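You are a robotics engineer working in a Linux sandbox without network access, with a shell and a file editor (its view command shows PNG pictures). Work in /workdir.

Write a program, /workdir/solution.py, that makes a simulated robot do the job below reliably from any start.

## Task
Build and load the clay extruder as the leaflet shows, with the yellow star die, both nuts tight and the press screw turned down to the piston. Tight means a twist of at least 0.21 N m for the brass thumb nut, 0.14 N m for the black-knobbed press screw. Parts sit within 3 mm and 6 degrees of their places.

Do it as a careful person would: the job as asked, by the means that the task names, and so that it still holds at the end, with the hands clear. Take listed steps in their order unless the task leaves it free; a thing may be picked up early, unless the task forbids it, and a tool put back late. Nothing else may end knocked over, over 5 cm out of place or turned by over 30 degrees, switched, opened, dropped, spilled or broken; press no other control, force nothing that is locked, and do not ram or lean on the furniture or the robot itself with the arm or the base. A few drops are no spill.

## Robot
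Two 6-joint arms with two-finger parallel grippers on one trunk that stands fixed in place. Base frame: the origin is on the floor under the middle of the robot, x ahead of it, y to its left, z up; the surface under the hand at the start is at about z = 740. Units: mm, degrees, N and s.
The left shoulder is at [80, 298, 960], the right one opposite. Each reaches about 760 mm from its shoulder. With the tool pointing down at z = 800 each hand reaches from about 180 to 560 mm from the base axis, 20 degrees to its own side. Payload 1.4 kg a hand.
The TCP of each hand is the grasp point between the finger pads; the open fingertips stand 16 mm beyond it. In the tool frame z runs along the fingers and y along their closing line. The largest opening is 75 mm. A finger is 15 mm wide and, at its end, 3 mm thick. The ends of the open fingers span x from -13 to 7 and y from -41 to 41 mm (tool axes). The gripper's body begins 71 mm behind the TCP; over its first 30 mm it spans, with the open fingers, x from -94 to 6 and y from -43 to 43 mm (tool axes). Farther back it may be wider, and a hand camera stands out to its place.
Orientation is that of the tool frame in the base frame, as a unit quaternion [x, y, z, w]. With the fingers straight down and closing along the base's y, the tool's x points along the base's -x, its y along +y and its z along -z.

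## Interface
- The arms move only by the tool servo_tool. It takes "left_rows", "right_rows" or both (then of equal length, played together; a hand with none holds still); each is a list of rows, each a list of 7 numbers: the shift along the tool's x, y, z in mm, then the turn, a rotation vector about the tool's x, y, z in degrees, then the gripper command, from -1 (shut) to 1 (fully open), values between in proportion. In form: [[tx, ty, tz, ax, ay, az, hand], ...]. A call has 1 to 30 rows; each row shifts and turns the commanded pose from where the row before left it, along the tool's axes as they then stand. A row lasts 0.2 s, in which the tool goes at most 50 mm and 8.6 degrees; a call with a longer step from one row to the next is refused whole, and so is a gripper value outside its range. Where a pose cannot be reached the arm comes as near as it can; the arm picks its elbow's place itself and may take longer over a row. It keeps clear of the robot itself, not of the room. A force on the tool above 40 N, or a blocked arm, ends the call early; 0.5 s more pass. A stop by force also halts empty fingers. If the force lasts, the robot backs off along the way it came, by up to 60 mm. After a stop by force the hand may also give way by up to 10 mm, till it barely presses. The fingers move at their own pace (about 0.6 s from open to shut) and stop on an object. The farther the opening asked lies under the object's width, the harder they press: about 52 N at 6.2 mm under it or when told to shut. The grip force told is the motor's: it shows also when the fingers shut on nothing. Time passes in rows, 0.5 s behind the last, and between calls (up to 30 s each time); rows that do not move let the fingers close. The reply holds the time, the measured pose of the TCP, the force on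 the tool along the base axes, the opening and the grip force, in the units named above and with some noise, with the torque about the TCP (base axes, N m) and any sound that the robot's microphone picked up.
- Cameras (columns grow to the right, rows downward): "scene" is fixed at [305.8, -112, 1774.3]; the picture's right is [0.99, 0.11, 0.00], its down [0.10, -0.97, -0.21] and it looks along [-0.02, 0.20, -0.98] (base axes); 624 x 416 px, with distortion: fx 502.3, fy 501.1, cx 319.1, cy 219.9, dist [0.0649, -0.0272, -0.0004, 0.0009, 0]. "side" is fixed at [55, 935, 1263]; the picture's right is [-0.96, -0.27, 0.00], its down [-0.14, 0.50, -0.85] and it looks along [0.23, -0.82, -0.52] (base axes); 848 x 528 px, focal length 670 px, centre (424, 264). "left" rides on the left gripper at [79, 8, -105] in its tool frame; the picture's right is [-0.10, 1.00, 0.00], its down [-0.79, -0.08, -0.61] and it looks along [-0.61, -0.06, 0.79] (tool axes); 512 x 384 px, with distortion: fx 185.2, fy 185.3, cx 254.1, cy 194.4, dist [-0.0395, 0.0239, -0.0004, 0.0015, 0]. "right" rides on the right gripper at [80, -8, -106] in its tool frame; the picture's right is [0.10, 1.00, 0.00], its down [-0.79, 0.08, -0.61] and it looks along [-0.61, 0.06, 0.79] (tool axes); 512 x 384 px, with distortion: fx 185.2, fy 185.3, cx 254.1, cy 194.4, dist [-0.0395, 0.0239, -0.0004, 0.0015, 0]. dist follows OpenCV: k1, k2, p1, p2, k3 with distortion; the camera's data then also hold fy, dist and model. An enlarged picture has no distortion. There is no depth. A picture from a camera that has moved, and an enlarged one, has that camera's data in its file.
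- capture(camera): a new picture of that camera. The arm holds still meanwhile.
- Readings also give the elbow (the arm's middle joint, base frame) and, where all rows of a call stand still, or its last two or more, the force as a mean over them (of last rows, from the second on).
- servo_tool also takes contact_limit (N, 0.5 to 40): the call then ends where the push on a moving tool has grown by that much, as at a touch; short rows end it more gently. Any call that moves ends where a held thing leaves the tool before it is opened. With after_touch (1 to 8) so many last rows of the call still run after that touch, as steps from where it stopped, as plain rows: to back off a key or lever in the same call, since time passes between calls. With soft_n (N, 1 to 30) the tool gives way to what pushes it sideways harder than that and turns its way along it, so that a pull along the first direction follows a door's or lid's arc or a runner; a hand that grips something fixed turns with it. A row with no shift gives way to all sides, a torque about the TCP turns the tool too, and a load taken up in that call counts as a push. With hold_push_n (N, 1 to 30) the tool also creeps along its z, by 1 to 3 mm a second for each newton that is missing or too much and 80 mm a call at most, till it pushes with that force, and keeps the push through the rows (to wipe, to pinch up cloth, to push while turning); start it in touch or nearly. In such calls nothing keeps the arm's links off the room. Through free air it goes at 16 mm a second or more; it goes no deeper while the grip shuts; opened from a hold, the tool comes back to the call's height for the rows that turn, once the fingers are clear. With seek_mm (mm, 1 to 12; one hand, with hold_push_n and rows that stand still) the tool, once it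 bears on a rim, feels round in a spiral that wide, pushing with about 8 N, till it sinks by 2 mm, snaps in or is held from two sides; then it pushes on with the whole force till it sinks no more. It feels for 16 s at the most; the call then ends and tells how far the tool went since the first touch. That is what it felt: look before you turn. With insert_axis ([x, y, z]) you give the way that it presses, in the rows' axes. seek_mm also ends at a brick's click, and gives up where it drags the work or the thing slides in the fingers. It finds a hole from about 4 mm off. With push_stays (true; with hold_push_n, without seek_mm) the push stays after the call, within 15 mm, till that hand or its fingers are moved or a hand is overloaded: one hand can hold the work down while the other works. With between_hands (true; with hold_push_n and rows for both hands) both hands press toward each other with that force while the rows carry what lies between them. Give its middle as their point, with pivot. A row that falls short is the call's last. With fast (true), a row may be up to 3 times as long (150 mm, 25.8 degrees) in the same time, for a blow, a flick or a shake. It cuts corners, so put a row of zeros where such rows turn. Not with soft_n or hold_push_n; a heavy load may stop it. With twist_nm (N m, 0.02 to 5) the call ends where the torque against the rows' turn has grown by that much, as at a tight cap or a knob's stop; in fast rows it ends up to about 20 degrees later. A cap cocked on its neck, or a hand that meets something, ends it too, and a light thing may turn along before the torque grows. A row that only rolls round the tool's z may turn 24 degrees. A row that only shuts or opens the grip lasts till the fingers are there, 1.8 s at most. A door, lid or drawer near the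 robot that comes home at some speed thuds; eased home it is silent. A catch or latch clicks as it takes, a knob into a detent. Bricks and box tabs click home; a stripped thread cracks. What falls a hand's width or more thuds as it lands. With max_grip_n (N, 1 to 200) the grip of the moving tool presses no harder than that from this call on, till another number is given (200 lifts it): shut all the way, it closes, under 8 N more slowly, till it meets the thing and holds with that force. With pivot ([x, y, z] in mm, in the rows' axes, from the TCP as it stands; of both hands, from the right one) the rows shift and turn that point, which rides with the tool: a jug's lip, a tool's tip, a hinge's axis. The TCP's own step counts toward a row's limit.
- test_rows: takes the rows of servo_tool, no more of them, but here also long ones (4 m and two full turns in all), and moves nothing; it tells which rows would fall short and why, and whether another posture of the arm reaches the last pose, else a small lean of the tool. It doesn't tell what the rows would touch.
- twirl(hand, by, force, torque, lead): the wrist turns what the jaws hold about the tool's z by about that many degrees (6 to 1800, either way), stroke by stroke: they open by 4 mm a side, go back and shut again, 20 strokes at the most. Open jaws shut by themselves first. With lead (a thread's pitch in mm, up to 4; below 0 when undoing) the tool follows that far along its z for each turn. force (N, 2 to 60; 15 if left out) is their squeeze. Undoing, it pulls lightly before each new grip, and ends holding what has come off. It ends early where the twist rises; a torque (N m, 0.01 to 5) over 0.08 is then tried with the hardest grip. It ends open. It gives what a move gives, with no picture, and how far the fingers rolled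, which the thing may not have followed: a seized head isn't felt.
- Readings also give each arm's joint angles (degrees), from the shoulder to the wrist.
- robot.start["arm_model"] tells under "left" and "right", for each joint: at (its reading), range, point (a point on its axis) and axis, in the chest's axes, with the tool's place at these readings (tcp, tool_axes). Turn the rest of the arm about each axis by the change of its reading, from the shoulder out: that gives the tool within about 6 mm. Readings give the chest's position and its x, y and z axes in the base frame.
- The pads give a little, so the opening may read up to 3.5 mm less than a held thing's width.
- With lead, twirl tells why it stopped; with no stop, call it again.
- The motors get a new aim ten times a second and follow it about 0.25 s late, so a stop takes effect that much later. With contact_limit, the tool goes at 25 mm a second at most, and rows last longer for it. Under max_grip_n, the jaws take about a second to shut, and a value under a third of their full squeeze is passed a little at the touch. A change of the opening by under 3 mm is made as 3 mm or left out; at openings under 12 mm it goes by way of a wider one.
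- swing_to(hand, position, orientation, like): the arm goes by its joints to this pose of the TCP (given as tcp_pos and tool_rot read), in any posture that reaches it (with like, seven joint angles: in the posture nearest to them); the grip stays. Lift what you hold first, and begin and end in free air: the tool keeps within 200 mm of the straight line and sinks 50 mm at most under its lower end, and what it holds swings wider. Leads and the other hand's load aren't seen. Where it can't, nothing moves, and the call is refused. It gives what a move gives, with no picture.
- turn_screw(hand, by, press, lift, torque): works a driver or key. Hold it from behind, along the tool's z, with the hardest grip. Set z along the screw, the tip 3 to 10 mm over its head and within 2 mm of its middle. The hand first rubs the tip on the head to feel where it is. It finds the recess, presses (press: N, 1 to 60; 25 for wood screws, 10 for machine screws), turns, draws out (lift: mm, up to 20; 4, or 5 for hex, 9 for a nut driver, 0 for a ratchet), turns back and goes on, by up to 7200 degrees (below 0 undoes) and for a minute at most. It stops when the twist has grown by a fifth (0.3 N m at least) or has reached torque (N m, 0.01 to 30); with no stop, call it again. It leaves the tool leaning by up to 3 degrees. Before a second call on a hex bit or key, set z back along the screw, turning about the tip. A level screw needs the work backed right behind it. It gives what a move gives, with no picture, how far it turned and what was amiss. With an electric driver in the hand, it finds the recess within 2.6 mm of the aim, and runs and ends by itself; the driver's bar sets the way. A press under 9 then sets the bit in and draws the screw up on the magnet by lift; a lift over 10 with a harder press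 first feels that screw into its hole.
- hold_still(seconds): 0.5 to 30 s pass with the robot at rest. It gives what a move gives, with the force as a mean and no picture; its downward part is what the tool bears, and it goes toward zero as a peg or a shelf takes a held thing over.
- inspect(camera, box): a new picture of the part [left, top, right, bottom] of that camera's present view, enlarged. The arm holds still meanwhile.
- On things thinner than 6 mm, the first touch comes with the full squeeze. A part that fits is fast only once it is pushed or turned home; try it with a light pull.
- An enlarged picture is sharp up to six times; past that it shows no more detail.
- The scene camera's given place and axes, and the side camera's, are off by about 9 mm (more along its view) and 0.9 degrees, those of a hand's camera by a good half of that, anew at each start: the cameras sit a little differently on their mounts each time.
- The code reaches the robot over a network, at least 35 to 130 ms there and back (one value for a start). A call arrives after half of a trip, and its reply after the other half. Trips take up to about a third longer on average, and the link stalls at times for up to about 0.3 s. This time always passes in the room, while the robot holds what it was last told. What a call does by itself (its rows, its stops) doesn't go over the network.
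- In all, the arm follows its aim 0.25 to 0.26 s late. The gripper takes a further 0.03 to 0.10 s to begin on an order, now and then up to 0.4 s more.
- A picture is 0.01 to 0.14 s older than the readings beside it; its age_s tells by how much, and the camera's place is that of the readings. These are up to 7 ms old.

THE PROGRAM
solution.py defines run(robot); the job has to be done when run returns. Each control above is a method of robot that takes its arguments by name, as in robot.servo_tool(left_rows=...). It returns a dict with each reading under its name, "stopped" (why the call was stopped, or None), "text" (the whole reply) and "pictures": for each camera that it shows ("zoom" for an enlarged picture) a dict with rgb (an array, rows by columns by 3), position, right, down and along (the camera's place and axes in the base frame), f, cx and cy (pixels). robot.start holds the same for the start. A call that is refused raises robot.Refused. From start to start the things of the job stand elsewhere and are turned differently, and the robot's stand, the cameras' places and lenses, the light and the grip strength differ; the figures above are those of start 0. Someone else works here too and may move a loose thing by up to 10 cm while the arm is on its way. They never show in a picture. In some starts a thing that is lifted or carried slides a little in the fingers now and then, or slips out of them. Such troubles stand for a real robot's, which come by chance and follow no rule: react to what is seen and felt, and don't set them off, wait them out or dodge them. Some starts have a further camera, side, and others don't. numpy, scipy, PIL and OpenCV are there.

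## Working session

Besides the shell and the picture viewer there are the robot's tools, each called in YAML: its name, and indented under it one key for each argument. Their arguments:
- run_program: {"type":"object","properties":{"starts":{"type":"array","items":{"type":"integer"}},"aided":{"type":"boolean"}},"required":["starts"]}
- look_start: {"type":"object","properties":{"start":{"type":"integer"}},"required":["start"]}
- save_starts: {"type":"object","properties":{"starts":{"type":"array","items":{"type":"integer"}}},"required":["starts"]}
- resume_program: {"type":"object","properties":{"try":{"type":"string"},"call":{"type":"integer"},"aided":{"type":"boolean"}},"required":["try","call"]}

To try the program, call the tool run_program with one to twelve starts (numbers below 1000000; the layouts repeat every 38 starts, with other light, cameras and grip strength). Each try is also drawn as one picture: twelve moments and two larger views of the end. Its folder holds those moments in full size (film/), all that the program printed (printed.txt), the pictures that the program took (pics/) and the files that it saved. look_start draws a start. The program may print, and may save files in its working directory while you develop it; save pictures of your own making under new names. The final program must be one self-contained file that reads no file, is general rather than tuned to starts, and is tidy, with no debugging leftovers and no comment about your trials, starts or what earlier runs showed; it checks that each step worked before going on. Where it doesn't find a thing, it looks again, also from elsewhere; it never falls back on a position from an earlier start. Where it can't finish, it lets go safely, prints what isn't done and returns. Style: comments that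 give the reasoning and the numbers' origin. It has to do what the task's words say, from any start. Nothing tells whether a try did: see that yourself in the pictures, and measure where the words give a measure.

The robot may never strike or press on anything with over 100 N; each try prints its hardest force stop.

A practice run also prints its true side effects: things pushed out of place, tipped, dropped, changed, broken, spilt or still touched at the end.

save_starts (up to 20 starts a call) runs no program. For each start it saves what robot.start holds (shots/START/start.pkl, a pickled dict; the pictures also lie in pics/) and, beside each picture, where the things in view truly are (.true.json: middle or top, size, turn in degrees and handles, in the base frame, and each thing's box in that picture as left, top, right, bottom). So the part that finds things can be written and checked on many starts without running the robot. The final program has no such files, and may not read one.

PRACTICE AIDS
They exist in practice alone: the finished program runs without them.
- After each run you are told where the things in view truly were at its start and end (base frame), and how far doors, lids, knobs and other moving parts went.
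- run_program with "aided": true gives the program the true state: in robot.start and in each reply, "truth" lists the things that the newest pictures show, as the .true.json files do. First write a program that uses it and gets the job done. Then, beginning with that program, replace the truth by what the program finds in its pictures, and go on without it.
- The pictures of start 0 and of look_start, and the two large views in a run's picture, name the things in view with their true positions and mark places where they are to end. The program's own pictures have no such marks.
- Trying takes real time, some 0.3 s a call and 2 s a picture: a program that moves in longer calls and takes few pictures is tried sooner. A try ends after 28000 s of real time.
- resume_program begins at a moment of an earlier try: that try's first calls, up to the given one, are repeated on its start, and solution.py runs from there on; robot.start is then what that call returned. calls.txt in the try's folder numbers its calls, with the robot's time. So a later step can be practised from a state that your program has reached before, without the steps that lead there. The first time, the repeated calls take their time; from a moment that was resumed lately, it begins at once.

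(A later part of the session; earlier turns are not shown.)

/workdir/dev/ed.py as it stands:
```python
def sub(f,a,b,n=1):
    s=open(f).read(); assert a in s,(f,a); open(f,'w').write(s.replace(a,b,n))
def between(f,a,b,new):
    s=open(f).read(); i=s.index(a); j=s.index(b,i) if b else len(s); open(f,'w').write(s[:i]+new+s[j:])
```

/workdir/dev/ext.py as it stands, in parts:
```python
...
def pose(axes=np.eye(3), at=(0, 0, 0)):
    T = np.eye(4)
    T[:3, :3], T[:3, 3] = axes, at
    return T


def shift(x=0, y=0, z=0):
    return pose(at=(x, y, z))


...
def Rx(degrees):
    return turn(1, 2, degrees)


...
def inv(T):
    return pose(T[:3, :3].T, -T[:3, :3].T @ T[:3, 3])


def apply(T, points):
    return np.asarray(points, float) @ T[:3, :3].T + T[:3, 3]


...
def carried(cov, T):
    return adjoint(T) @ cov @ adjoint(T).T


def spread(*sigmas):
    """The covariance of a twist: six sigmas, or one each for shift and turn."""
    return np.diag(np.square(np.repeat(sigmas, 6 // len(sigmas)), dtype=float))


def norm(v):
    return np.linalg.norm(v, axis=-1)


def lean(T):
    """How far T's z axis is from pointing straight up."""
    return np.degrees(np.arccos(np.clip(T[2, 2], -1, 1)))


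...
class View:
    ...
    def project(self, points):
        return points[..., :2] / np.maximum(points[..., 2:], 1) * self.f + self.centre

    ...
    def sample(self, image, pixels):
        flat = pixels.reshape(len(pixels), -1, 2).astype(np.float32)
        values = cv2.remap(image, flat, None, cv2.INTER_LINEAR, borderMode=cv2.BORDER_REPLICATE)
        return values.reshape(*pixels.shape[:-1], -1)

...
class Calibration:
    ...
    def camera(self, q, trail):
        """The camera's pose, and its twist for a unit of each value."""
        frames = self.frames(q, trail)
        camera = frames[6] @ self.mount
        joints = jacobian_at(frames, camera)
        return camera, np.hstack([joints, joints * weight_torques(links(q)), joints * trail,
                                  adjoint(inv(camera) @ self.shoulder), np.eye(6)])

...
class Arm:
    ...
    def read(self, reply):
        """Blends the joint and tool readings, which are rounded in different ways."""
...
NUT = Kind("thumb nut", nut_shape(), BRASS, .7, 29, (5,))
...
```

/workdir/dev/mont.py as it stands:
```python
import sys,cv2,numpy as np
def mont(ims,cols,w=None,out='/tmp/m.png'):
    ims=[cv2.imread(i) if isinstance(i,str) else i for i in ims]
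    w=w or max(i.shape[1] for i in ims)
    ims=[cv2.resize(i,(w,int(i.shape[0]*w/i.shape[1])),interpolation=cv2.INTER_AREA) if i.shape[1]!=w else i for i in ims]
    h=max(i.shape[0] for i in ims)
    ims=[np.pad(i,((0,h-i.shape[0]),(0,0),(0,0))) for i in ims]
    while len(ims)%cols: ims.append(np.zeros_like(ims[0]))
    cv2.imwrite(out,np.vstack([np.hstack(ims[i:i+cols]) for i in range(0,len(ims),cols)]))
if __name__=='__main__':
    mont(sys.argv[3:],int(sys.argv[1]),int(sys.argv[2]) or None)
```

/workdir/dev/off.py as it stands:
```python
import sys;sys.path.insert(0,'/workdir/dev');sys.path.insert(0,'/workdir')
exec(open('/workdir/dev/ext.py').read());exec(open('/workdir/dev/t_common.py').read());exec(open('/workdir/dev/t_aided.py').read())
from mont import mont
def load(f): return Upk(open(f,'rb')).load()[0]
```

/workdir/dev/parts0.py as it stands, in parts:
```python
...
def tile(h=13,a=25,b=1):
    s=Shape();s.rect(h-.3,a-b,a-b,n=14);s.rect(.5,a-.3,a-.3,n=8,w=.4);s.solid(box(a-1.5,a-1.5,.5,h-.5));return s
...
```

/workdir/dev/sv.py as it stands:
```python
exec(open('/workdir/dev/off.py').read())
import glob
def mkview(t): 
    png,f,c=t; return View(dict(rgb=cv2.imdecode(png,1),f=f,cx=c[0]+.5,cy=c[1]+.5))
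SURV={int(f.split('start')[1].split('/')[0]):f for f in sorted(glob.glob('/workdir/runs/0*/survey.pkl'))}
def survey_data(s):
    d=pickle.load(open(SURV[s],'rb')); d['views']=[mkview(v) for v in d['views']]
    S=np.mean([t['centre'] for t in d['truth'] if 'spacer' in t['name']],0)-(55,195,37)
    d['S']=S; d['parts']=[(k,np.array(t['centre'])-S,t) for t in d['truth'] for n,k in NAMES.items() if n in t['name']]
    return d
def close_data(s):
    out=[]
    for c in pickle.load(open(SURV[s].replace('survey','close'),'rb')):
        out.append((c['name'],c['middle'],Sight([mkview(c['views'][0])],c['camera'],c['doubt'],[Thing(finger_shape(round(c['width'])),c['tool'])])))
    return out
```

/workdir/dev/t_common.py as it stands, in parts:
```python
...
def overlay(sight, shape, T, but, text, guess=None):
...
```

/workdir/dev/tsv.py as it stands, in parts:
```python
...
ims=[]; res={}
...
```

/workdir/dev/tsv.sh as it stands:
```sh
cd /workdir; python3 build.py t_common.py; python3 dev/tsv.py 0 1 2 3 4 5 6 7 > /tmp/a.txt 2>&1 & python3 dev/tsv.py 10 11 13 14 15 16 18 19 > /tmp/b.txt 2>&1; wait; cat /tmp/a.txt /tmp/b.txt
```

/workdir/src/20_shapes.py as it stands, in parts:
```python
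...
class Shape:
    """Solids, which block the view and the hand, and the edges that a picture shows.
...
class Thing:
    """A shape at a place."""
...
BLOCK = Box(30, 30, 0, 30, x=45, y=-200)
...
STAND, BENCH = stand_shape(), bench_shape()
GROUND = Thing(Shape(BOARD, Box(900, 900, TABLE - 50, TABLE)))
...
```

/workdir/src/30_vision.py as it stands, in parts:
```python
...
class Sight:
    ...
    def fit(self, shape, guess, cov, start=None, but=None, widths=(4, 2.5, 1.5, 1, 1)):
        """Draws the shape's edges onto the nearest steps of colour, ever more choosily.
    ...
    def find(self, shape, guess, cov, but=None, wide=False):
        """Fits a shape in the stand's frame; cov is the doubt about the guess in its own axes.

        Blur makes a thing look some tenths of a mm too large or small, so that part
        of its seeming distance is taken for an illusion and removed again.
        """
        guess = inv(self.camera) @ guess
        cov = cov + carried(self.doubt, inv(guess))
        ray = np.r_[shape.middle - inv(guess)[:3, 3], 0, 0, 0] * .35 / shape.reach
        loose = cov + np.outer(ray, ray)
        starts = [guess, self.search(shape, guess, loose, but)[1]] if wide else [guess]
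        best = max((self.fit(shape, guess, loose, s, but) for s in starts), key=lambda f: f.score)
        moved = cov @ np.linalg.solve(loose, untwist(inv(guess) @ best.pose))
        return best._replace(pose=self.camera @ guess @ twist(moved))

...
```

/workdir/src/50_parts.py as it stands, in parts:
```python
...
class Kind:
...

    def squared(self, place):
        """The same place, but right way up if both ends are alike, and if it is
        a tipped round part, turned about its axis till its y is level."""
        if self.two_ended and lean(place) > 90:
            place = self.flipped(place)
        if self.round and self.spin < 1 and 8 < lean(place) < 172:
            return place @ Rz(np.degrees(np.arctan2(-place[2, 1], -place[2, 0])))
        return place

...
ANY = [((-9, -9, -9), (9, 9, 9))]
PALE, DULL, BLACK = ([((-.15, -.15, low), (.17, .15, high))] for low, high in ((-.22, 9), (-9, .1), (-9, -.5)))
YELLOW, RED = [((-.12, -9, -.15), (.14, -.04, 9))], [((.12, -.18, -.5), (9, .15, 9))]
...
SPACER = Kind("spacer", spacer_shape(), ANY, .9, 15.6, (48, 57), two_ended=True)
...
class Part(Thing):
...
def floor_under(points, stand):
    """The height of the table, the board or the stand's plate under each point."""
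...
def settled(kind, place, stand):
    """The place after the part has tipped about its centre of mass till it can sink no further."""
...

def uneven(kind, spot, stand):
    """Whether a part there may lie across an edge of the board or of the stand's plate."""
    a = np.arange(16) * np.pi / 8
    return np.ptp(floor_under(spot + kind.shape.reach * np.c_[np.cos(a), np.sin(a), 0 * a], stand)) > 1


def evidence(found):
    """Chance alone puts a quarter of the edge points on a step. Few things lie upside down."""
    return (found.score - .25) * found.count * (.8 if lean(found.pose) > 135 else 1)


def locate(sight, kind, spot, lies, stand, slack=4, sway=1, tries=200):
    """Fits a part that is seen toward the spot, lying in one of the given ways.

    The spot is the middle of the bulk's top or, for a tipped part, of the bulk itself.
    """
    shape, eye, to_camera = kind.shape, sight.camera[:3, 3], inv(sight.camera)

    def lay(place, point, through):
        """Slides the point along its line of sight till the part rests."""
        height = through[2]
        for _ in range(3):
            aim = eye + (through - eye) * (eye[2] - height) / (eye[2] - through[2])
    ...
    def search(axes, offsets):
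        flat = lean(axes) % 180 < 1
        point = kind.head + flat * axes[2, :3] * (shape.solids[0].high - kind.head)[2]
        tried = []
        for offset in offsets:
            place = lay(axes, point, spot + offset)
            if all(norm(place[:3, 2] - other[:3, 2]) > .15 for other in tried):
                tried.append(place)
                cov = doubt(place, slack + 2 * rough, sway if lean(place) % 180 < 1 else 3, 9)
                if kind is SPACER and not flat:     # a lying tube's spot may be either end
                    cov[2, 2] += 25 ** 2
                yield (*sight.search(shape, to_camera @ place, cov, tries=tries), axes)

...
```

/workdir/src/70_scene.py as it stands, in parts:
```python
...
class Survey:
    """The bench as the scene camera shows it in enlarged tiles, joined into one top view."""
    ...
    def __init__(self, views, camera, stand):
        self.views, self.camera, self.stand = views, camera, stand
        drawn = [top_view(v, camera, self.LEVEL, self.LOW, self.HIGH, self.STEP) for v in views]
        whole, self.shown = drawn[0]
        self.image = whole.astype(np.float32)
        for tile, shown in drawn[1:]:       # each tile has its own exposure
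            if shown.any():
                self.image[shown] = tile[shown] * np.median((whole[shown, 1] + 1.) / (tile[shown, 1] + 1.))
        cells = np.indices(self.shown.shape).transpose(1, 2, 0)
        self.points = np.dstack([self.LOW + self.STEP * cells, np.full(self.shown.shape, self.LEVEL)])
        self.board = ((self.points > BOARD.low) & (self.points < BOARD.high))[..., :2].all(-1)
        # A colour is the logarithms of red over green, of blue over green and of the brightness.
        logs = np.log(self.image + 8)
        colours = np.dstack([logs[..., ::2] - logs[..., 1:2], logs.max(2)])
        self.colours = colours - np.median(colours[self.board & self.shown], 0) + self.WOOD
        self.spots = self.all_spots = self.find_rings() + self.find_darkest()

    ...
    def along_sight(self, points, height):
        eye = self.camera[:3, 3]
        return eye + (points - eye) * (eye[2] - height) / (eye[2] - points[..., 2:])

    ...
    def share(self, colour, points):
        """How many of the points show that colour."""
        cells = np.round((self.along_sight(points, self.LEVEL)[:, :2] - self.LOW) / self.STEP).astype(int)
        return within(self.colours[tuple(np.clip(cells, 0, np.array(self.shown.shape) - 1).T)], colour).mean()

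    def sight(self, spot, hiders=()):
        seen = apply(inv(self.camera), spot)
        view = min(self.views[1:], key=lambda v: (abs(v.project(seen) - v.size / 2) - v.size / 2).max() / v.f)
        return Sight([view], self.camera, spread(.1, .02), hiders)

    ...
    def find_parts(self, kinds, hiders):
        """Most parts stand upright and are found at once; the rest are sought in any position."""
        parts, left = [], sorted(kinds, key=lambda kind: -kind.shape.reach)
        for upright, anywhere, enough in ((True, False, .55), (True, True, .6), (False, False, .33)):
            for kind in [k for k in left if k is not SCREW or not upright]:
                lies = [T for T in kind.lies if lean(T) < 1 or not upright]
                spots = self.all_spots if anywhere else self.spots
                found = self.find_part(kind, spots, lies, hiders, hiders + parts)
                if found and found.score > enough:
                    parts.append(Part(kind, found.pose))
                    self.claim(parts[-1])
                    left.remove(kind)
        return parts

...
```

View /tmp/m.png

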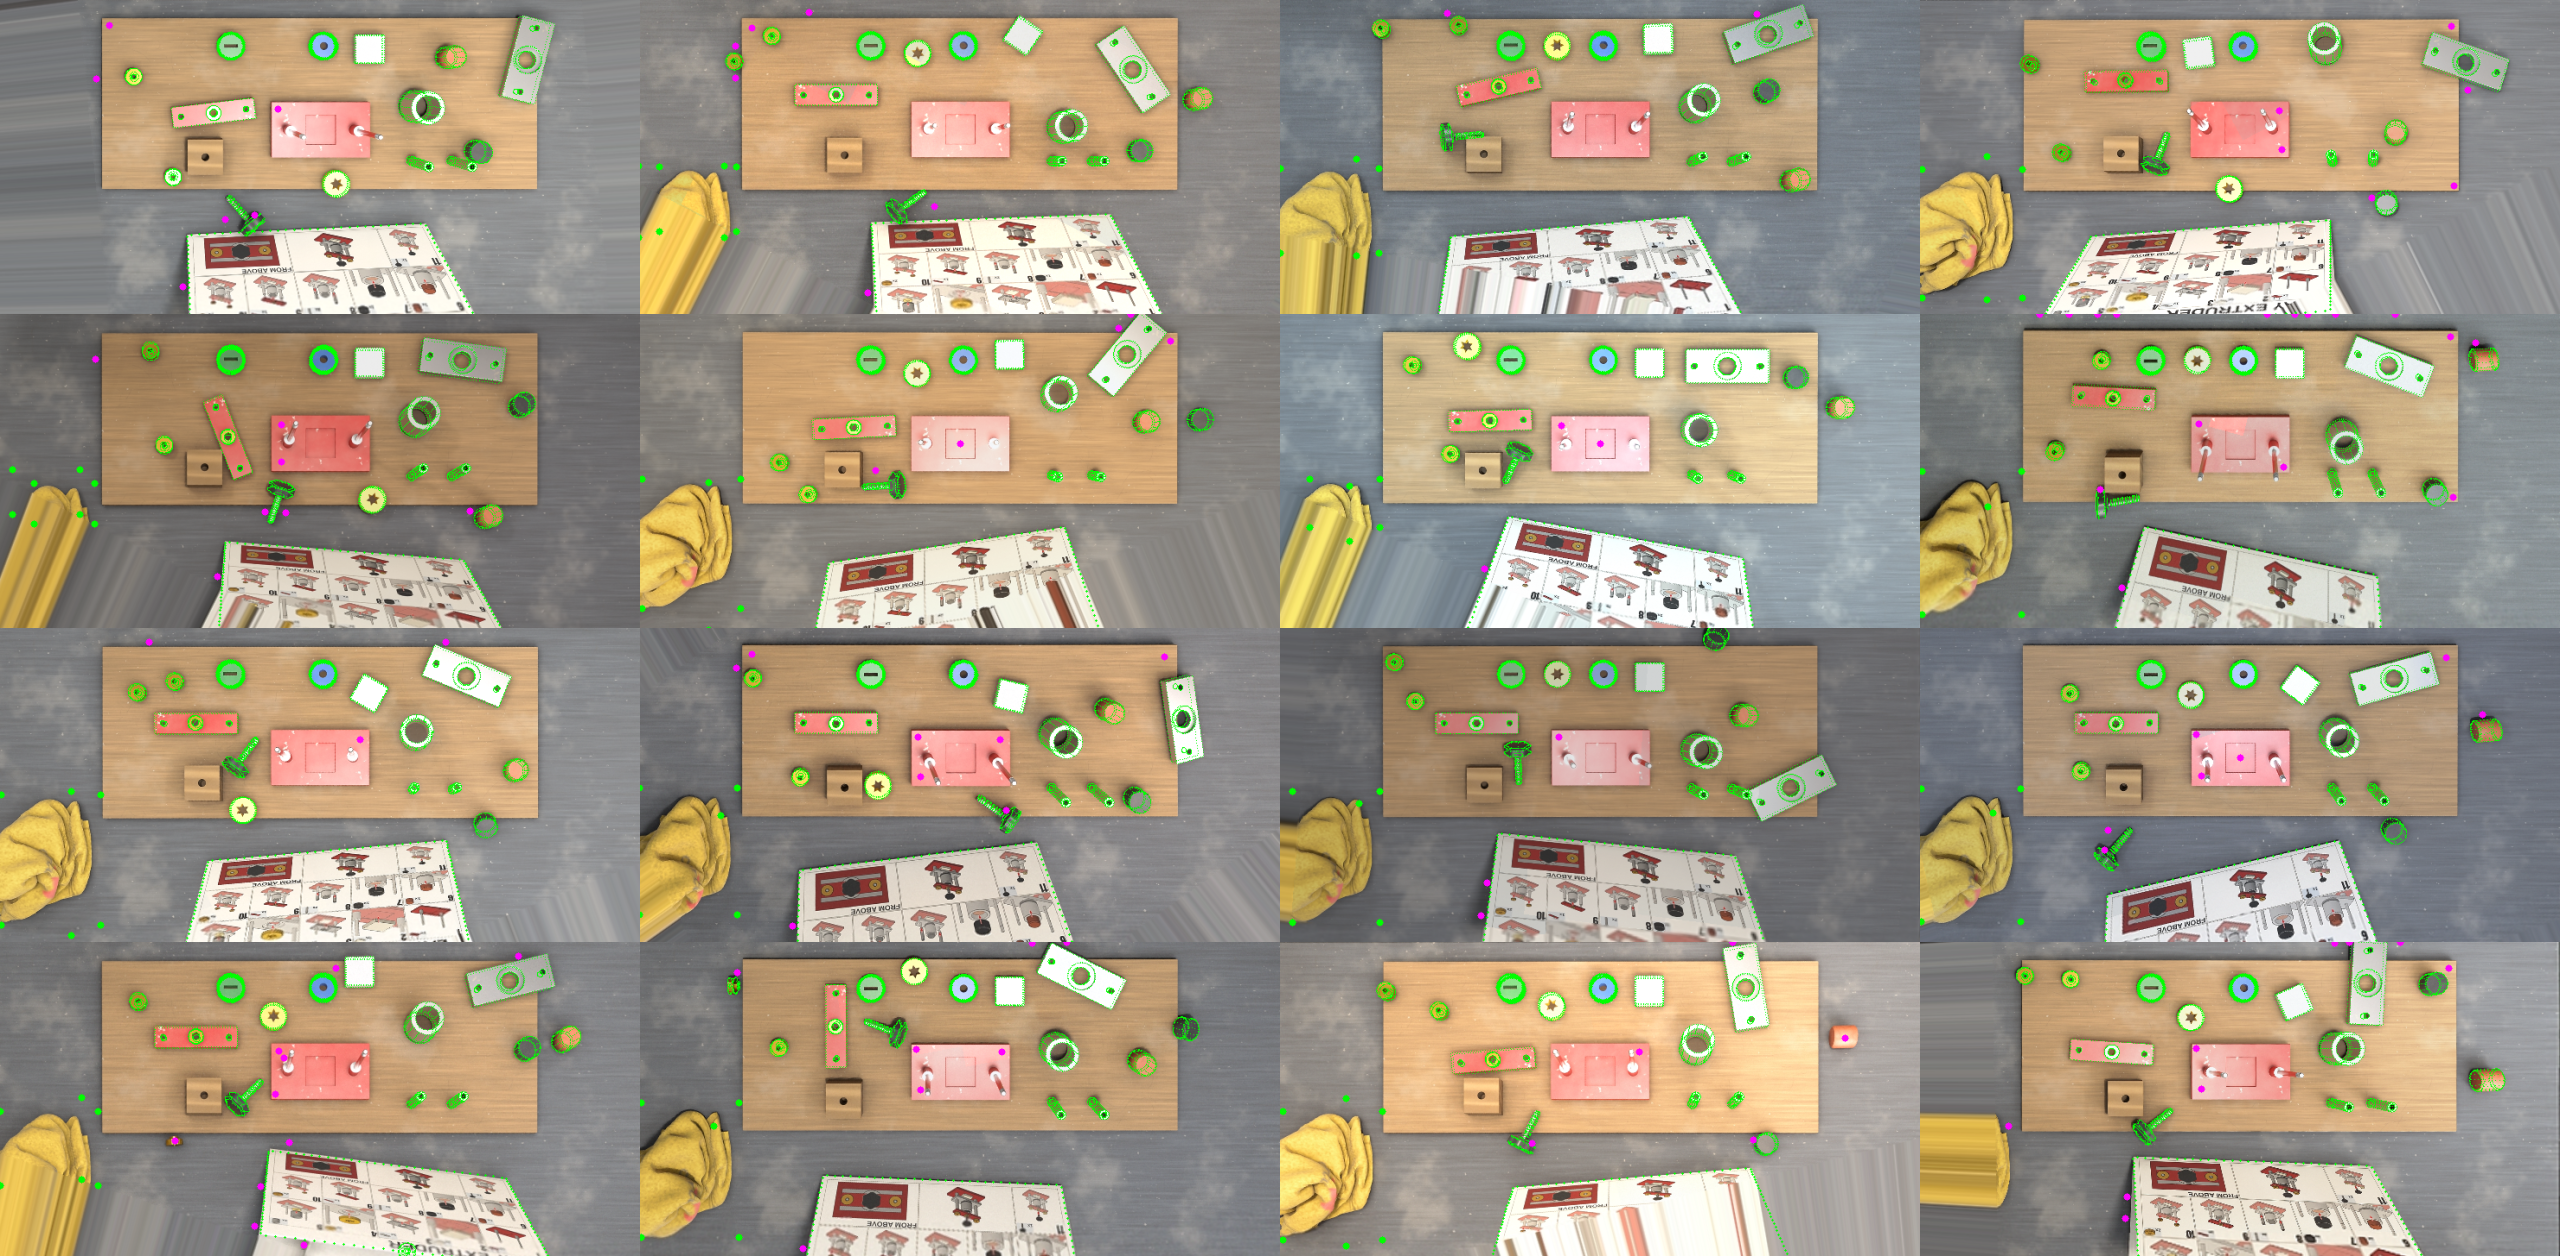

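```bash
cd /workdir && cat > /tmp/x.py <<'E'
exec(open('/workdir/dev/sv.py').read())
R,TR=pickle.load(open('/tmp/R.pkl','rb'))
for s in sorted(SURV):
    d=survey_data(s); S=Survey(d['views'],d['camera'],Thing(STAND)); o=[]
    for name,P in TR[s]:
        k=next(k for k in NAMES.values() if k.name==name); ins=apply(P,k.inside); sh=S.share(k.colour,ins)
        if sh<.7:
            v=S.sight(P[:3,3]).views[0]; raw=v.sample(v.rgb,v.project(apply(inv(S.camera),ins))[None])[0]
            cells=np.round((S.along_sight(ins,8)[:,:2]-S.LOW)/S.STEP).astype(int); c=S.colours[tuple(np.clip(cells,0,np.array(S.shown.shape)-1).T)]
            print(s,name,round(sh,2),np.median(raw,0),np.percentile(c,(25,50,75),axis=0).T.round(2).tolist(), 'wood',np.median(S.image[S.board&S.shown],0))
E
python3 /tmp/x.py
```

```text
0 press screw 0.69 [104. 102.  99.] [[0.0, 0.01, 0.02], [-0.01, -0.0, 0.0], [-0.85, -0.63, -0.48]] wood [204. 167. 124.]
2 press screw 0.6 [85. 86. 85.] [[0.01, 0.02, 0.04], [-0.06, -0.02, -0.0], [-0.89, -0.68, -0.4]] wood [185.22 158.   123.  ]
4 press screw 0.69 [72. 59. 56.] [[0.02, 0.08, 0.18], [-0.03, -0.01, 0.01], [-0.85, -0.79, -0.64]] wood [166. 130.  94.]
5 press screw 0.64 [83. 70. 63.] [[0.02, 0.08, 0.18], [-0.07, -0.03, -0.01], [-0.91, -0.86, -0.75]] wood [207. 164. 115.]
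6 press screw 0.57 [80. 74. 73.] [[0.03, 0.11, 0.2], [-0.09, -0.05, -0.02], [-0.96, -0.92, -0.69]] wood [214.16 189.26 148.  ]
7 press screw 0.57 [70. 69. 66.] [[0.02, 0.03, 0.08], [-0.07, -0.03, -0.02], [-1.19, -0.95, -0.36]] wood [191.17 161.24 121.66]
11 press screw 0.63 [104.  99.  97.] [[-0.01, -0.0, 0.02], [-0.02, 0.0, 0.02], [-0.93, -0.65, -0.27]] wood [190. 152. 113.]
13 press screw 0.54 [76. 64. 60.] [[0.03, 0.11, 0.19], [-0.09, -0.05, -0.01], [-0.95, -0.91, -0.72]] wood [160.88 131.01  98.48]
14 press screw 0.66 [104. 106. 111.] [[-0.01, 0.01, 0.02], [-0.02, -0.01, -0.0], [-0.76, -0.58, -0.43]] wood [174.13 147.58 118.07]
18 clay slug 0.34 [254. 206. 165.] [[0.09, 0.17, 0.34], [-0.26, -0.18, -0.14], [0.04, 0.04, 0.05]] wood [242.85 190.25 139.  ]
```

```bash
cd /workdir && cat > /tmp/e.py <<'E'
exec(open('dev/ed.py').read())
f='src/70_scene.py'
sub(f,"self.spots = self.all_spots = ","self.spots = ")
sub(f,"""        parts, left = [], sorted(kinds, key=lambda kind: -kind.shape.reach)
""","""        parts, left, all_spots = [], sorted(kinds, key=lambda kind: -kind.shape.reach), self.spots
""")
sub(f,"spots = self.all_spots if","spots = all_spots if")
sub(f,"""        self.image = whole.astype(np.float32)
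""","""        self.image, glare = whole.astype(np.float32), whole.max(2) > 250
""")
sub(f,"""(tile[shown, 1] + 1.))
""","""(tile[shown, 1] + 1.))
                glare[shown] = tile[shown].max(1) > 250
""")
sub(f,"""        self.spots = self.find_rings""","""        self.colours[glare, 2] = 1
        self.spots = self.find_rings""")
f='src/50_parts.py'
sub(f,"PALE, DULL, BLACK = ([((-.15, -.15, low), (.17, .15, high))] for low, high in ((-.22, 9), (-9, .1), (-9, -.5)))",
"PALE, DULL = [((-.15, -.15, -.22), (.17, .15, 9))], [((-.15, -.15, -9), (.17, .15, .1))]\nBLACK = [((-.15, -.15, -9), (.25, .15, -.47))]")
sub(f,"def locate(sight, kind, spot, lies, stand, slack=4, sway=1, tries=200):","def locate(sight, kind, spot, lies, stand, on_top=True, slack=4, sway=1, tries=200):")
sub(f,"    The spot is the middle of the bulk's top or, for a tipped part, of the bulk itself.","    The spot is the middle of the part's bulk or, if on_top and the part lies flat, of its top.")
sub(f,"point = kind.head + flat * axes","point = kind.head + (flat and on_top) * axes")
sub(f,"if kind is SPACER and not flat:","if kind is SPACER and on_top and not flat:")
sub(f,"""    def squared(self""","""    def lies_like(self, place):
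        \"\"\"The ways of lying that could be mistaken for this one from afar.\"\"\"
        axes = pose(place[:3, :3])
        ways = [axes] if self.two_ended else [axes, axes @ Rx(180)]
        return ways + [T for T in self.lies if self.round and lean(T) % 180 < 1 and norm(T[2] - axes[2]) > .1]

    def squared(self""")
E
python3 /tmp/e.py; bash dev/tsv.sh; cat > dev/tcl.py <<'E'
exec(open('/workdir/dev/sv.py').read())
want=sys.argv[1]; ims=[]; keep=[]; SC={}; FS={}
for s in map(int,sys.argv[2:]) if sys.argv[2:] else (1,3,6,7,10,11,13,14,15,16,18,19):
    d=survey_data(s); out=[]; parts=[Part(next(k for k in NAMES.values() if k.name==n),P) for n,P in pickle.load(open(f'/tmp/found{s}.pkl','rb'))[0]]
    for name,mid,sight in close_data(s):
        if want!='all' and want not in name: continue
        k=next(k for k in NAMES.values() if k.name==name); st=Thing(STAND)
        kk,c,tr=min([x for x in d['parts'] if x[0] is k],key=lambda x:norm(x[1]-mid)); t=time.process_time()
        p0=min([p for p in parts if p.kind is k],key=lambda p:norm(p.middle-c)); sight.hiders+= [st,Thing(Shape(BLOCK)),GROUND]+[p for p in parts if p is not p0]
        f=locate(sight,k,apply(p0.place,k.head),k.lies_like(p0.place),st,False,tries=600); t=time.process_time()-t
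        g=locate(sight,k,apply(p0.place,k.head)+(20,25,0),k.lies_like(p0.place),st,False,tries=600)
        if norm(g.pose[:3,3]-f.pose[:3,3])>8: FS.setdefault(k.name,[]).append(round(float(g.score),2))
        p=Part(k,f.pose); e=p.middle-c; tl=lean(p.place); SC.setdefault(k.name,[]).append(round(float(f.score),2))
        if want!='all' or norm(e)>2.5 or abs(tl-tr['tilt'])>2 or f.score<.42:
            out.append(f"{k.name} {f.score:.2f} e{e.round(1)} tilt {tl:.0f}/{tr['tilt']} {t:.1f}s")
            fn=f'/tmp/cl{len(ims)}.png'; cv2.imwrite(fn,overlay(sight,k.shape,f.pose,None,f'{s} {f.score:.2f}')); ims.append(fn)
        keep.append((s,name,f.pose))
    print(s,' | '.join(out),flush=True)
for k in SC: print(k,sorted(SC[k])[:5],'false',sorted(FS.get(k,[]))[-5:])
pickle.dump(keep,open(f'/tmp/keep_{want}.pkl','wb')); os.system('python3 /workdir/dev/mont.py 5 400 '+' '.join(ims))
E
python3 dev/tcl.py all
```

```text
0 54 30 6 9.9s clutter 3 parts 12 
1 61 28 6 9.1s clutter 4 parts 12 thumb nut 0.56 e[-1. -3. -3.] tilt 0/24
2 56 25 2 7.1s clutter 4 parts 12 thumb nut 0.77 e[-1.  0. -0.] tilt 9/0
3 62 24 6 8.2s clutter 4 parts 12 piston 0.63 e[-4. -1.  6.] tilt 24/0
4 55 32 7 10.3s clutter 4 parts 12 
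5 57 29 5 8.9s clutter 4 parts 12 
6 59 28 3 7.2s clutter 4 parts 12 
7 73 38 16 11.4s clutter 4 parts 12 
{'die holder': (0.76, 0.8), 'yoke': (0.82, 0.85), 'barrel': (0.7, 0.77), 'spacer': (0.68, 0.73), 'white tile': (0.7, 0.71), 'clay slug': (0.56, 0.66), 'yellow star die': (0.64, 0.69), 'piston': (0.59, 0.63), 'thumb nut': (0.56, 0.8), 'press screw': (0.48, 0.6)}
10 65 25 3 8.3s clutter 4 parts 12 
11 61 33 8 10.5s clutter 4 parts 12 
13 58 25 3 7.0s clutter 4 parts 12 
14 59 30 7 9.6s clutter 4 parts 12 
15 63 34 9 10.7s clutter 4 parts 12 
16 58 31 7 13.3s clutter 4 parts 12 
18 52 26 4 9.1s clutter 4 parts 12 press screw 0.45 e[1. 2. 1.] tilt 88/86
19 63 33 9 10.2s clutter 3 parts 12 
{'die holder': (0.76, 0.83), 'yoke': (0.83, 0.84), 'barrel': (0.75, 0.76), 'spacer': (0.63, 0.76), 'white tile': (0.62, 0.71), 'clay slug': (0.55, 0.63), 'yellow star die': (0.6, 0.69), 'piston': (0.51, 0.56), 'thumb nut': (0.55, 0.82), 'press screw': (0.45, 0.52)}
1 press screw 0.43 e[-1.2  1.  -0.1] tilt 72/74 0.4s | thumb nut 0.34 e[-1.1  4.9  3.7] tilt 5/24 0.4s
3 
6 
7 
10 press screw 0.45 e[ 4.1 -1.9 -3.3] tilt 68/74 0.2s | piston 0.34 e[ 2.3  1.4 -0.5] tilt 26/28 0.3s
11 press screw 0.56 e[ 2.1 -0.8 -1.3] tilt 74/74 0.4s
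13 piston 0.48 e[-1.4 -1.  -0.7] tilt 25/27 0.3s
14 press screw 0.56 e[ 1.3 -3.4  1.3] tilt 74/74 0.2s
15 press screw 0.42 e[ 3.4  0.7 -2.9] tilt 72/74 0.3s | thumb nut 0.55 e[4.8 0.4 0.4] tilt 91/90 0.3s
16 piston 0.24 e[-1.1  2.4 -0.2] tilt 25/31 0.3s
18 press screw 0.50 e[-2.1  0.9  1.2] tilt 82/86 0.3s
19 
yellow star die [0.68, 0.71, 0.71, 0.71, 0.73] false [0.12, 0.12, 0.12, 0.18, 0.39]
press screw [0.42, 0.43, 0.45, 0.48, 0.5] false [0.24, 0.25, 0.25, 0.25, 0.31]
yoke [0.79, 0.8, 0.83, 0.84, 0.86] false [0.23, 0.24, 0.27, 0.31, 0.31]
thumb nut [0.34, 0.55, 0.62, 0.68, 0.7] false [0.15, 0.17, 0.19, 0.22, 0.31]
white tile [0.64, 0.65, 0.65, 0.66, 0.69] false [0.19, 0.2, 0.22, 0.23, 0.26]
barrel [0.62, 0.63, 0.64, 0.67, 0.67] false [0.11, 0.12, 0.13, 0.13, 0.14]
spacer [0.57, 0.62, 0.63, 0.65, 0.65] false [0.19, 0.2, 0.2, 0.21, 0.21]
die holder [0.75, 0.77, 0.77, 0.77, 0.8] false [0.34, 0.35, 0.36, 0.41, 0.42]
piston [0.24, 0.34, 0.42, 0.45, 0.46] false [0.1, 0.11, 0.18, 0.19, 0.26]
clay slug [0.47, 0.47, 0.48, 0.49, 0.5] false [0.07, 0.11, 0.12, 0.13, 0.13]
```

View /tmp/m.png

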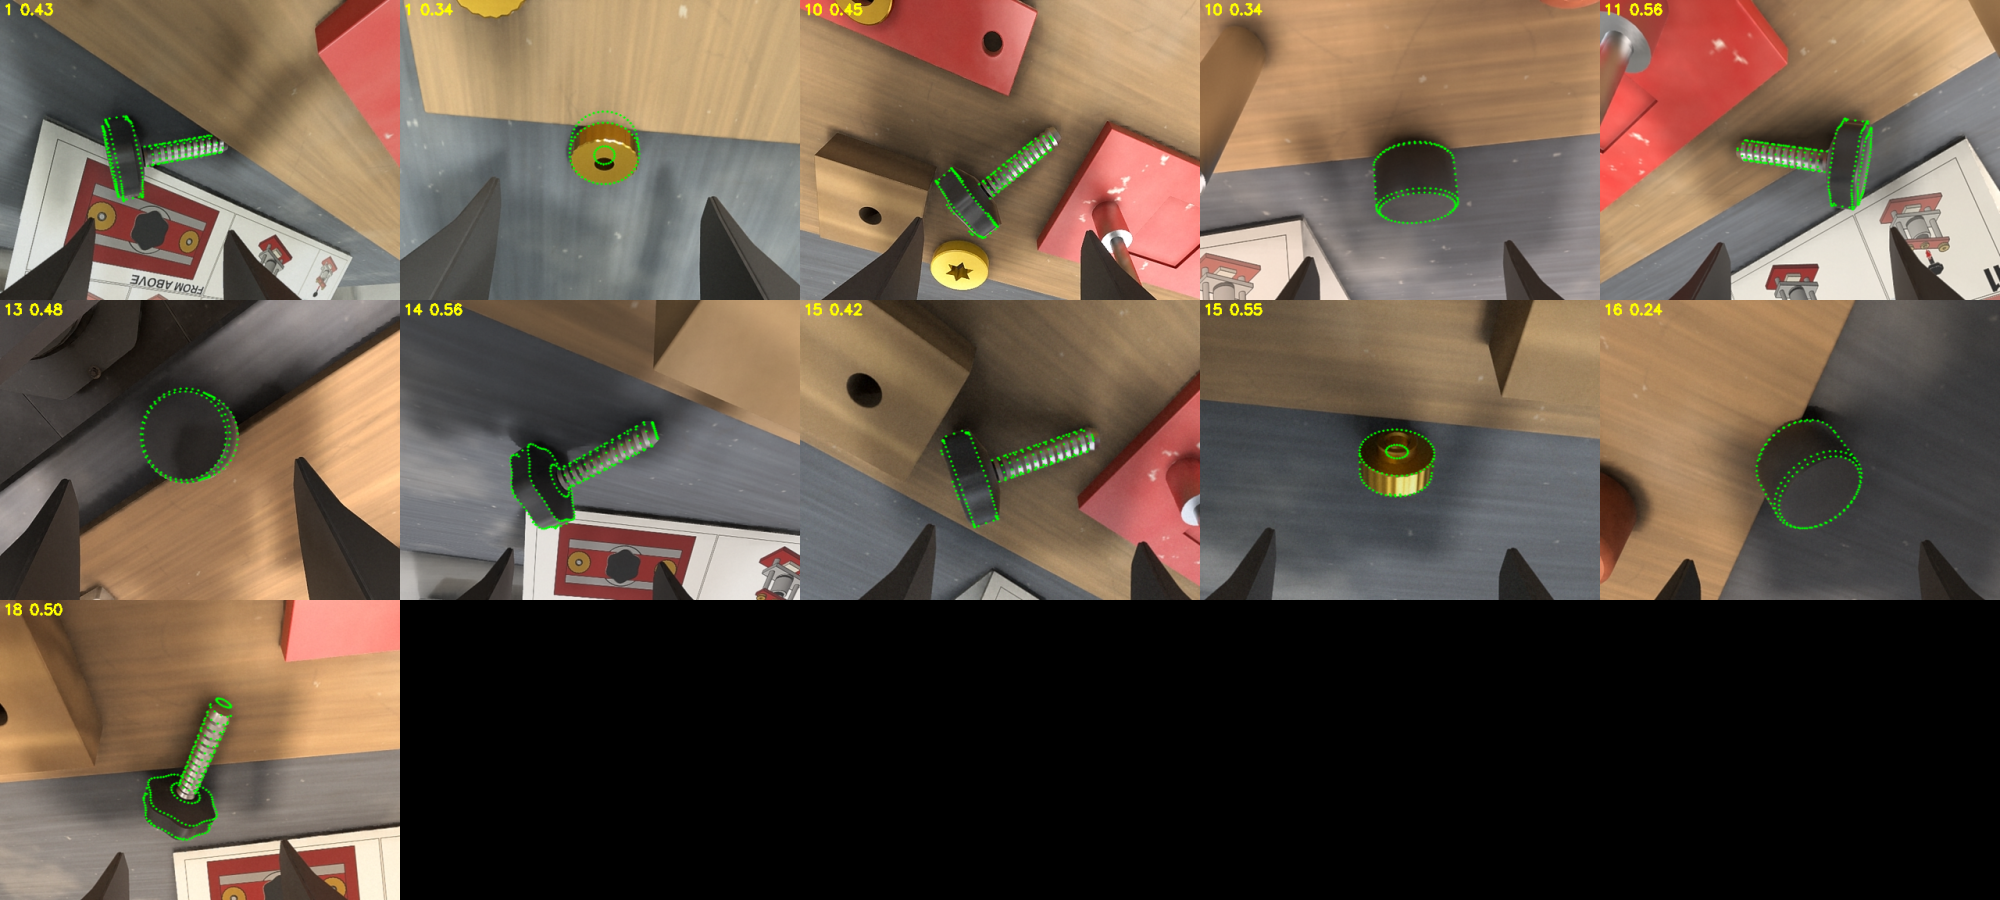

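```bash
cd /workdir && cat > /tmp/e.py <<'E'
exec(open('dev/ed.py').read())
f='src/50_parts.py'
between(f,"def uneven(","def evidence",'''def uneven(kind, place, stand):
    """Whether a part that lies about there may reach across a step of the floor."""
    skin = apply(place, kind.shape.skin[::5])
    return np.ptp(floor_under(skin + np.array([(4, 4, 0), (-4, -4, 0)])[:, None], stand)) > 1


''')
between(f,"def locate(",None,'''def locate(sight, kind, spot, lies, stand, on_top=True, tries=200, keep=3):
    """Fits a part that is seen toward the spot, lying in one of the given ways.

    The spot is the middle of the part's bulk or, if on_top and the part lies flat, of its top.
    """
    shape, eye, to_camera = kind.shape, sight.camera[:3, 3], inv(sight.camera)

    def lay(place, point, through):
        """Slides the point along its line of sight till the part rests."""
        height = through[2]
        for _ in range(3):
            aim = eye + (through - eye) * (eye[2] - height) / (eye[2] - through[2])
            place = settled(kind, shift(*aim - apply(place, point)) @ place, stand)
            height = apply(place, point)[2]
        return place

    def doubt(place, along, yaw):
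        tilt = 3 if lean(place) % 180 > 1 and uneven(kind, place, stand) else 1
        level = inv(place) @ shift(*apply(place, kind.head))
        cov = carried(spread(along, along, tilt / 3, tilt, tilt, yaw), level) + spread(.05, .05)
        if kind.round:
            cov[5], cov[:, 5], cov[5, 5] = 0, 0, kind.spin ** 2
        return cov

    def search(place, slack):
        cov = doubt(place, slack, 9)
        if kind is SPACER and on_top and lean(place) > 45:     # a lying tube's spot may be either end
            cov[2, 2] += 25 ** 2
        merit, found = sight.search(shape, to_camera @ place, cov, tries=tries)
        return merit, sight.camera @ found

    def best(pairs, count):
        return [place for _, place in sorted(pairs, key=lambda pair: -pair[0])[:count]]

    tops = [(on_top and lean(T) % 180 < 1) * T[2, :3] * (shape.solids[0].high - kind.head)[2] for T in lies]
    places = best([search(lay(T, kind.head + top, spot), 4) for T, top in zip(lies, tops)], keep)
    # Near a step, a few mm decide whether the part lies level or tips over it.
    tipped = []
    for place in places:
        head, known = apply(place, kind.head), [place]
        for offset in ((6, 6, 0), (-6, -6, 0), (6, -6, 0), (-6, 6, 0)) if uneven(kind, place, stand) else ():
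            other = settled(kind, shift(*offset) @ place, stand)
            if all(norm(other[:3, 2] - T[:3, 2]) > .12 for T in known):
                known.append(other)
                tipped.append(search(other, 5))
    fits = []
    for place in places + best(tipped, keep):
        guess = lay(place, kind.head, apply(place, kind.head))
        guess = guess if norm(guess[:3, 2] - place[:3, 2]) < .2 else place
        found = sight.find(shape, guess, doubt(guess, 2, 5), wide=not on_top)
        fits.append(found._replace(pose=kind.squared(found.pose)))
    return max(fits, key=evidence)

''')
f='src/30_vision.py'
sub(f,'''        starts = [guess, self.search(shape, guess, loose, but)[1]] if wide else [guess]
        best = max((self.fit(shape, guess, loose, s, but) for s in starts), key=lambda f: f.score)
''','''        fits = [self.fit(shape, guess, loose, guess, but)]
        if wide:
            start = self.search(shape, guess, loose, but)[1]
            fits += [self.fit(shape, guess, loose, start, but, widths) for widths in ((4, 2.5, 1.5, 1), (1.5, 1, 1))]
        best = max(fits, key=lambda found: found.score)
''')
E
python3 /tmp/e.py; bash dev/tsv.sh; python3 dev/tcl.py all
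```

```text
0 54 30 7 9.1s clutter 3 parts 12 
1 61 28 6 8.5s clutter 4 parts 12 thumb nut 0.80 e[-1. -1.  4.] tilt 16/24
2 56 25 2 5.8s clutter 4 parts 12 
3 62 24 6 7.0s clutter 4 parts 12 yellow star die 0.75 e[-0. -1.  0.] tilt 7/0
4 55 32 7 8.7s clutter 4 parts 12 
5 57 29 5 7.7s clutter 4 parts 12 
6 59 28 3 6.5s clutter 4 parts 12 
7 73 38 16 9.7s clutter 4 parts 12 
{'die holder': (0.76, 0.8), 'yoke': (0.82, 0.85), 'barrel': (0.7, 0.77), 'spacer': (0.68, 0.73), 'white tile': (0.7, 0.72), 'clay slug': (0.56, 0.65), 'yellow star die': (0.64, 0.69), 'piston': (0.6, 0.64), 'thumb nut': (0.72, 0.81), 'press screw': (0.49, 0.59)}
10 65 25 3 7.3s clutter 4 parts 12 
11 61 33 8 9.5s clutter 4 parts 12 
13 58 25 3 6.6s clutter 4 parts 12 
14 59 30 7 8.5s clutter 4 parts 12 
15 63 34 9 9.9s clutter 4 parts 12 
16 58 31 7 11.3s clutter 4 parts 12 piston 0.54 e[-2. -2.  6.] tilt 32/31
18 52 26 4 7.9s clutter 4 parts 12 press screw 0.42 e[1. 3. 2.] tilt 88/86
19 63 33 9 9.1s clutter 3 parts 12 
{'die holder': (0.76, 0.83), 'yoke': (0.83, 0.84), 'barrel': (0.75, 0.76), 'spacer': (0.63, 0.77), 'white tile': (0.62, 0.7), 'clay slug': (0.55, 0.63), 'yellow star die': (0.6, 0.69), 'piston': (0.5, 0.57), 'thumb nut': (0.55, 0.82), 'press screw': (0.42, 0.53)}
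1 press screw 0.43 e[-1.2  1.  -0.1] tilt 71/74 0.6s | thumb nut 0.73 e[-0.8  3.4  4.4] tilt 26/24 0.7s
3 
6 
7 
10 piston 0.34 e[ 2.3  1.4 -0.4] tilt 26/28 0.6s
11 
13 piston 0.49 e[-1.6 -1.6 -0.9] tilt 24/27 0.5s
14 press screw 0.56 e[ 2.4 -3.   0.5] tilt 74/74 0.5s | piston 0.50 e[2.7 0.6 0.6] tilt 1/0 0.2s
15 thumb nut 0.56 e[4.8 0.4 0.3] tilt 90/90 0.4s
16 piston 0.27 e[-1.1  2.4 -0.2] tilt 29/31 0.5s
18 
19 
yellow star die [0.68, 0.71, 0.71, 0.71, 0.73] false [0.12, 0.12, 0.13, 0.19, 0.19]
press screw [0.43, 0.46, 0.51, 0.52, 0.52] false [0.24, 0.24, 0.25, 0.25, 0.34]
yoke [0.8, 0.8, 0.83, 0.84, 0.86] false [0.29, 0.29, 0.3, 0.32, 0.33]
thumb nut [0.56, 0.61, 0.69, 0.7, 0.72] false [0.13, 0.16, 0.19, 0.2, 0.61]
white tile [0.64, 0.65, 0.66, 0.68, 0.69] false [0.21, 0.21, 0.22, 0.23, 0.3]
barrel [0.62, 0.63, 0.64, 0.67, 0.67] false [0.13, 0.16, 0.16, 0.16, 0.18]
spacer [0.6, 0.62, 0.64, 0.65, 0.66] false [0.18, 0.19, 0.19, 0.2, 0.21]
die holder [0.75, 0.77, 0.77, 0.77, 0.8] false [0.35, 0.37, 0.38, 0.38, 0.4]
piston [0.27, 0.34, 0.42, 0.45, 0.46] false [0.08, 0.08, 0.11, 0.16, 0.17]
clay slug [0.47, 0.47, 0.47, 0.49, 0.5] false [0.11, 0.11, 0.12, 0.13, 0.13]
```

View /tmp/m.png

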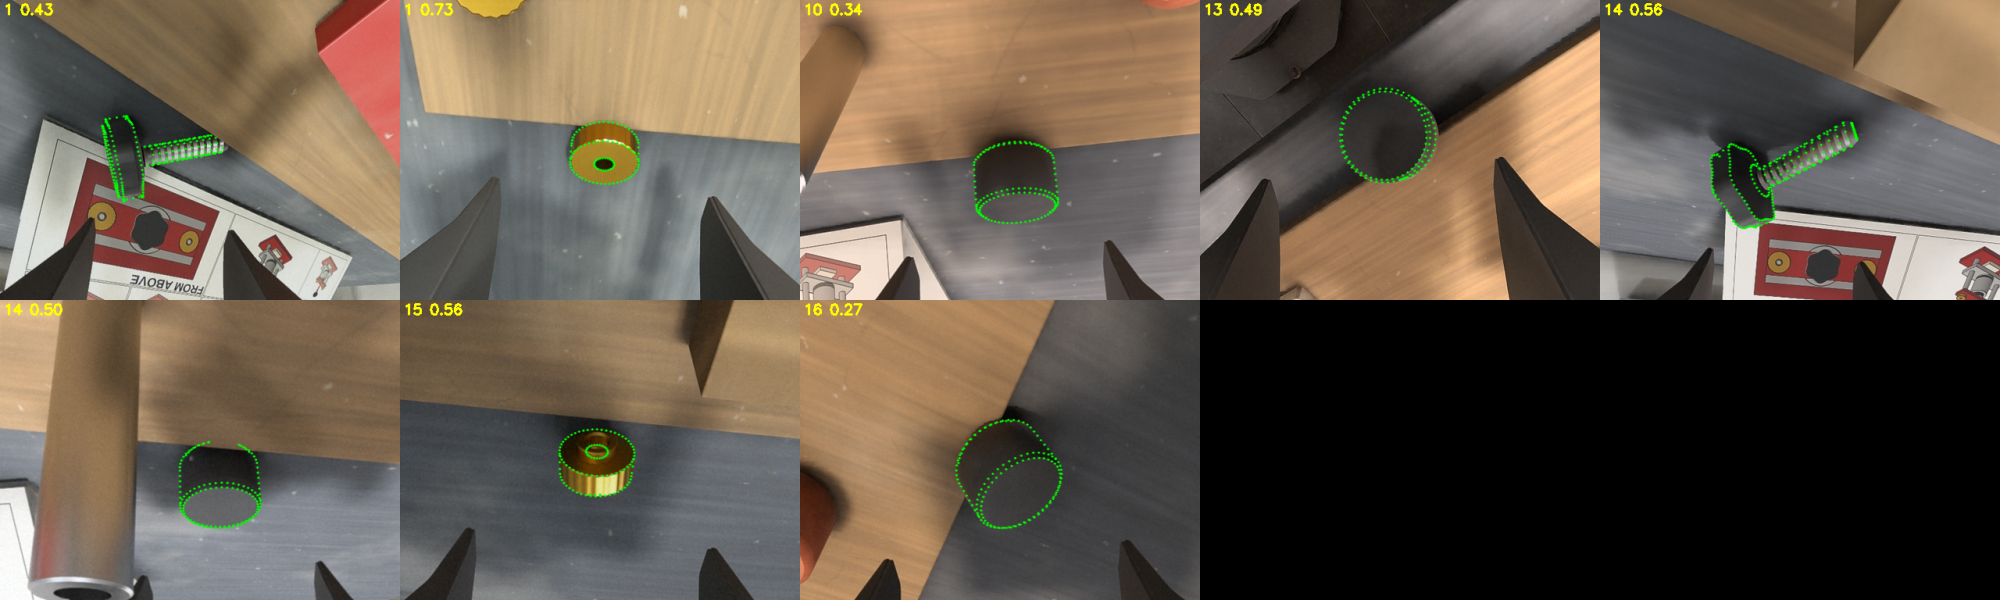

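```bash
cd /workdir && cat > /tmp/x.py <<'E'
exec(open('/workdir/dev/sv.py').read())
ims=[]
for s in (15,16,1):
    d=survey_data(s); kk,c,tr=[x for x in d['parts'] if x[0] is NUT and x[2]['tilt']>10][0]; print(s,c,tr)
    sight=min([x for x in close_data(s) if 'nut' in x[0]],key=lambda x:norm(x[1]-c))[2]
    S=Survey(d['views'],d['camera'],Thing(STAND))
    for sg in (sight,S.sight(c)):
        v=sg.views[0]; C=apply(inv(sg.camera),c); u=v.project(C); sc=v.f/C[2]
        g=np.mgrid[-22:22:.1,-22:22:.1].transpose(1,2,0)[...,::-1]*sc+u
        ims.append((255*(v.sample(v.rgb,g)[...,::-1]/255.)**.6).astype(np.uint8))
cv2.imwrite('/tmp/m.png',np.vstack([np.hstack(ims[0::2]),np.hstack(ims[1::2])]))
E
python3 /tmp/x.py
```

```text
15 [ 120. -254.    2.] {'name': 'brass thumb nut', 'centre': [553.0, -234.0, 754.0], 'size': [30.0, 30.0, 15.0], 'yaw': 96.0, 'tilt': 90, 'foot_top_z': [734.0, 773.0]}
16 [-149. -394.    2.] {'name': 'brass thumb nut', 'centre': [384.0, -224.0, 754.0], 'size': [30.0, 30.0, 15.0], 'yaw': 3.0, 'tilt': 90, 'foot_top_z': [734.0, 773.0]}
1 [-119. -391.   -2.] {'name': 'brass thumb nut', 'centre': [364.0, -371.0, 750.0], 'size': [30.0, 30.0, 15.0], 'yaw': 150.0, 'tilt': 24, 'foot_top_z': [735.0, 765.0]}
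```

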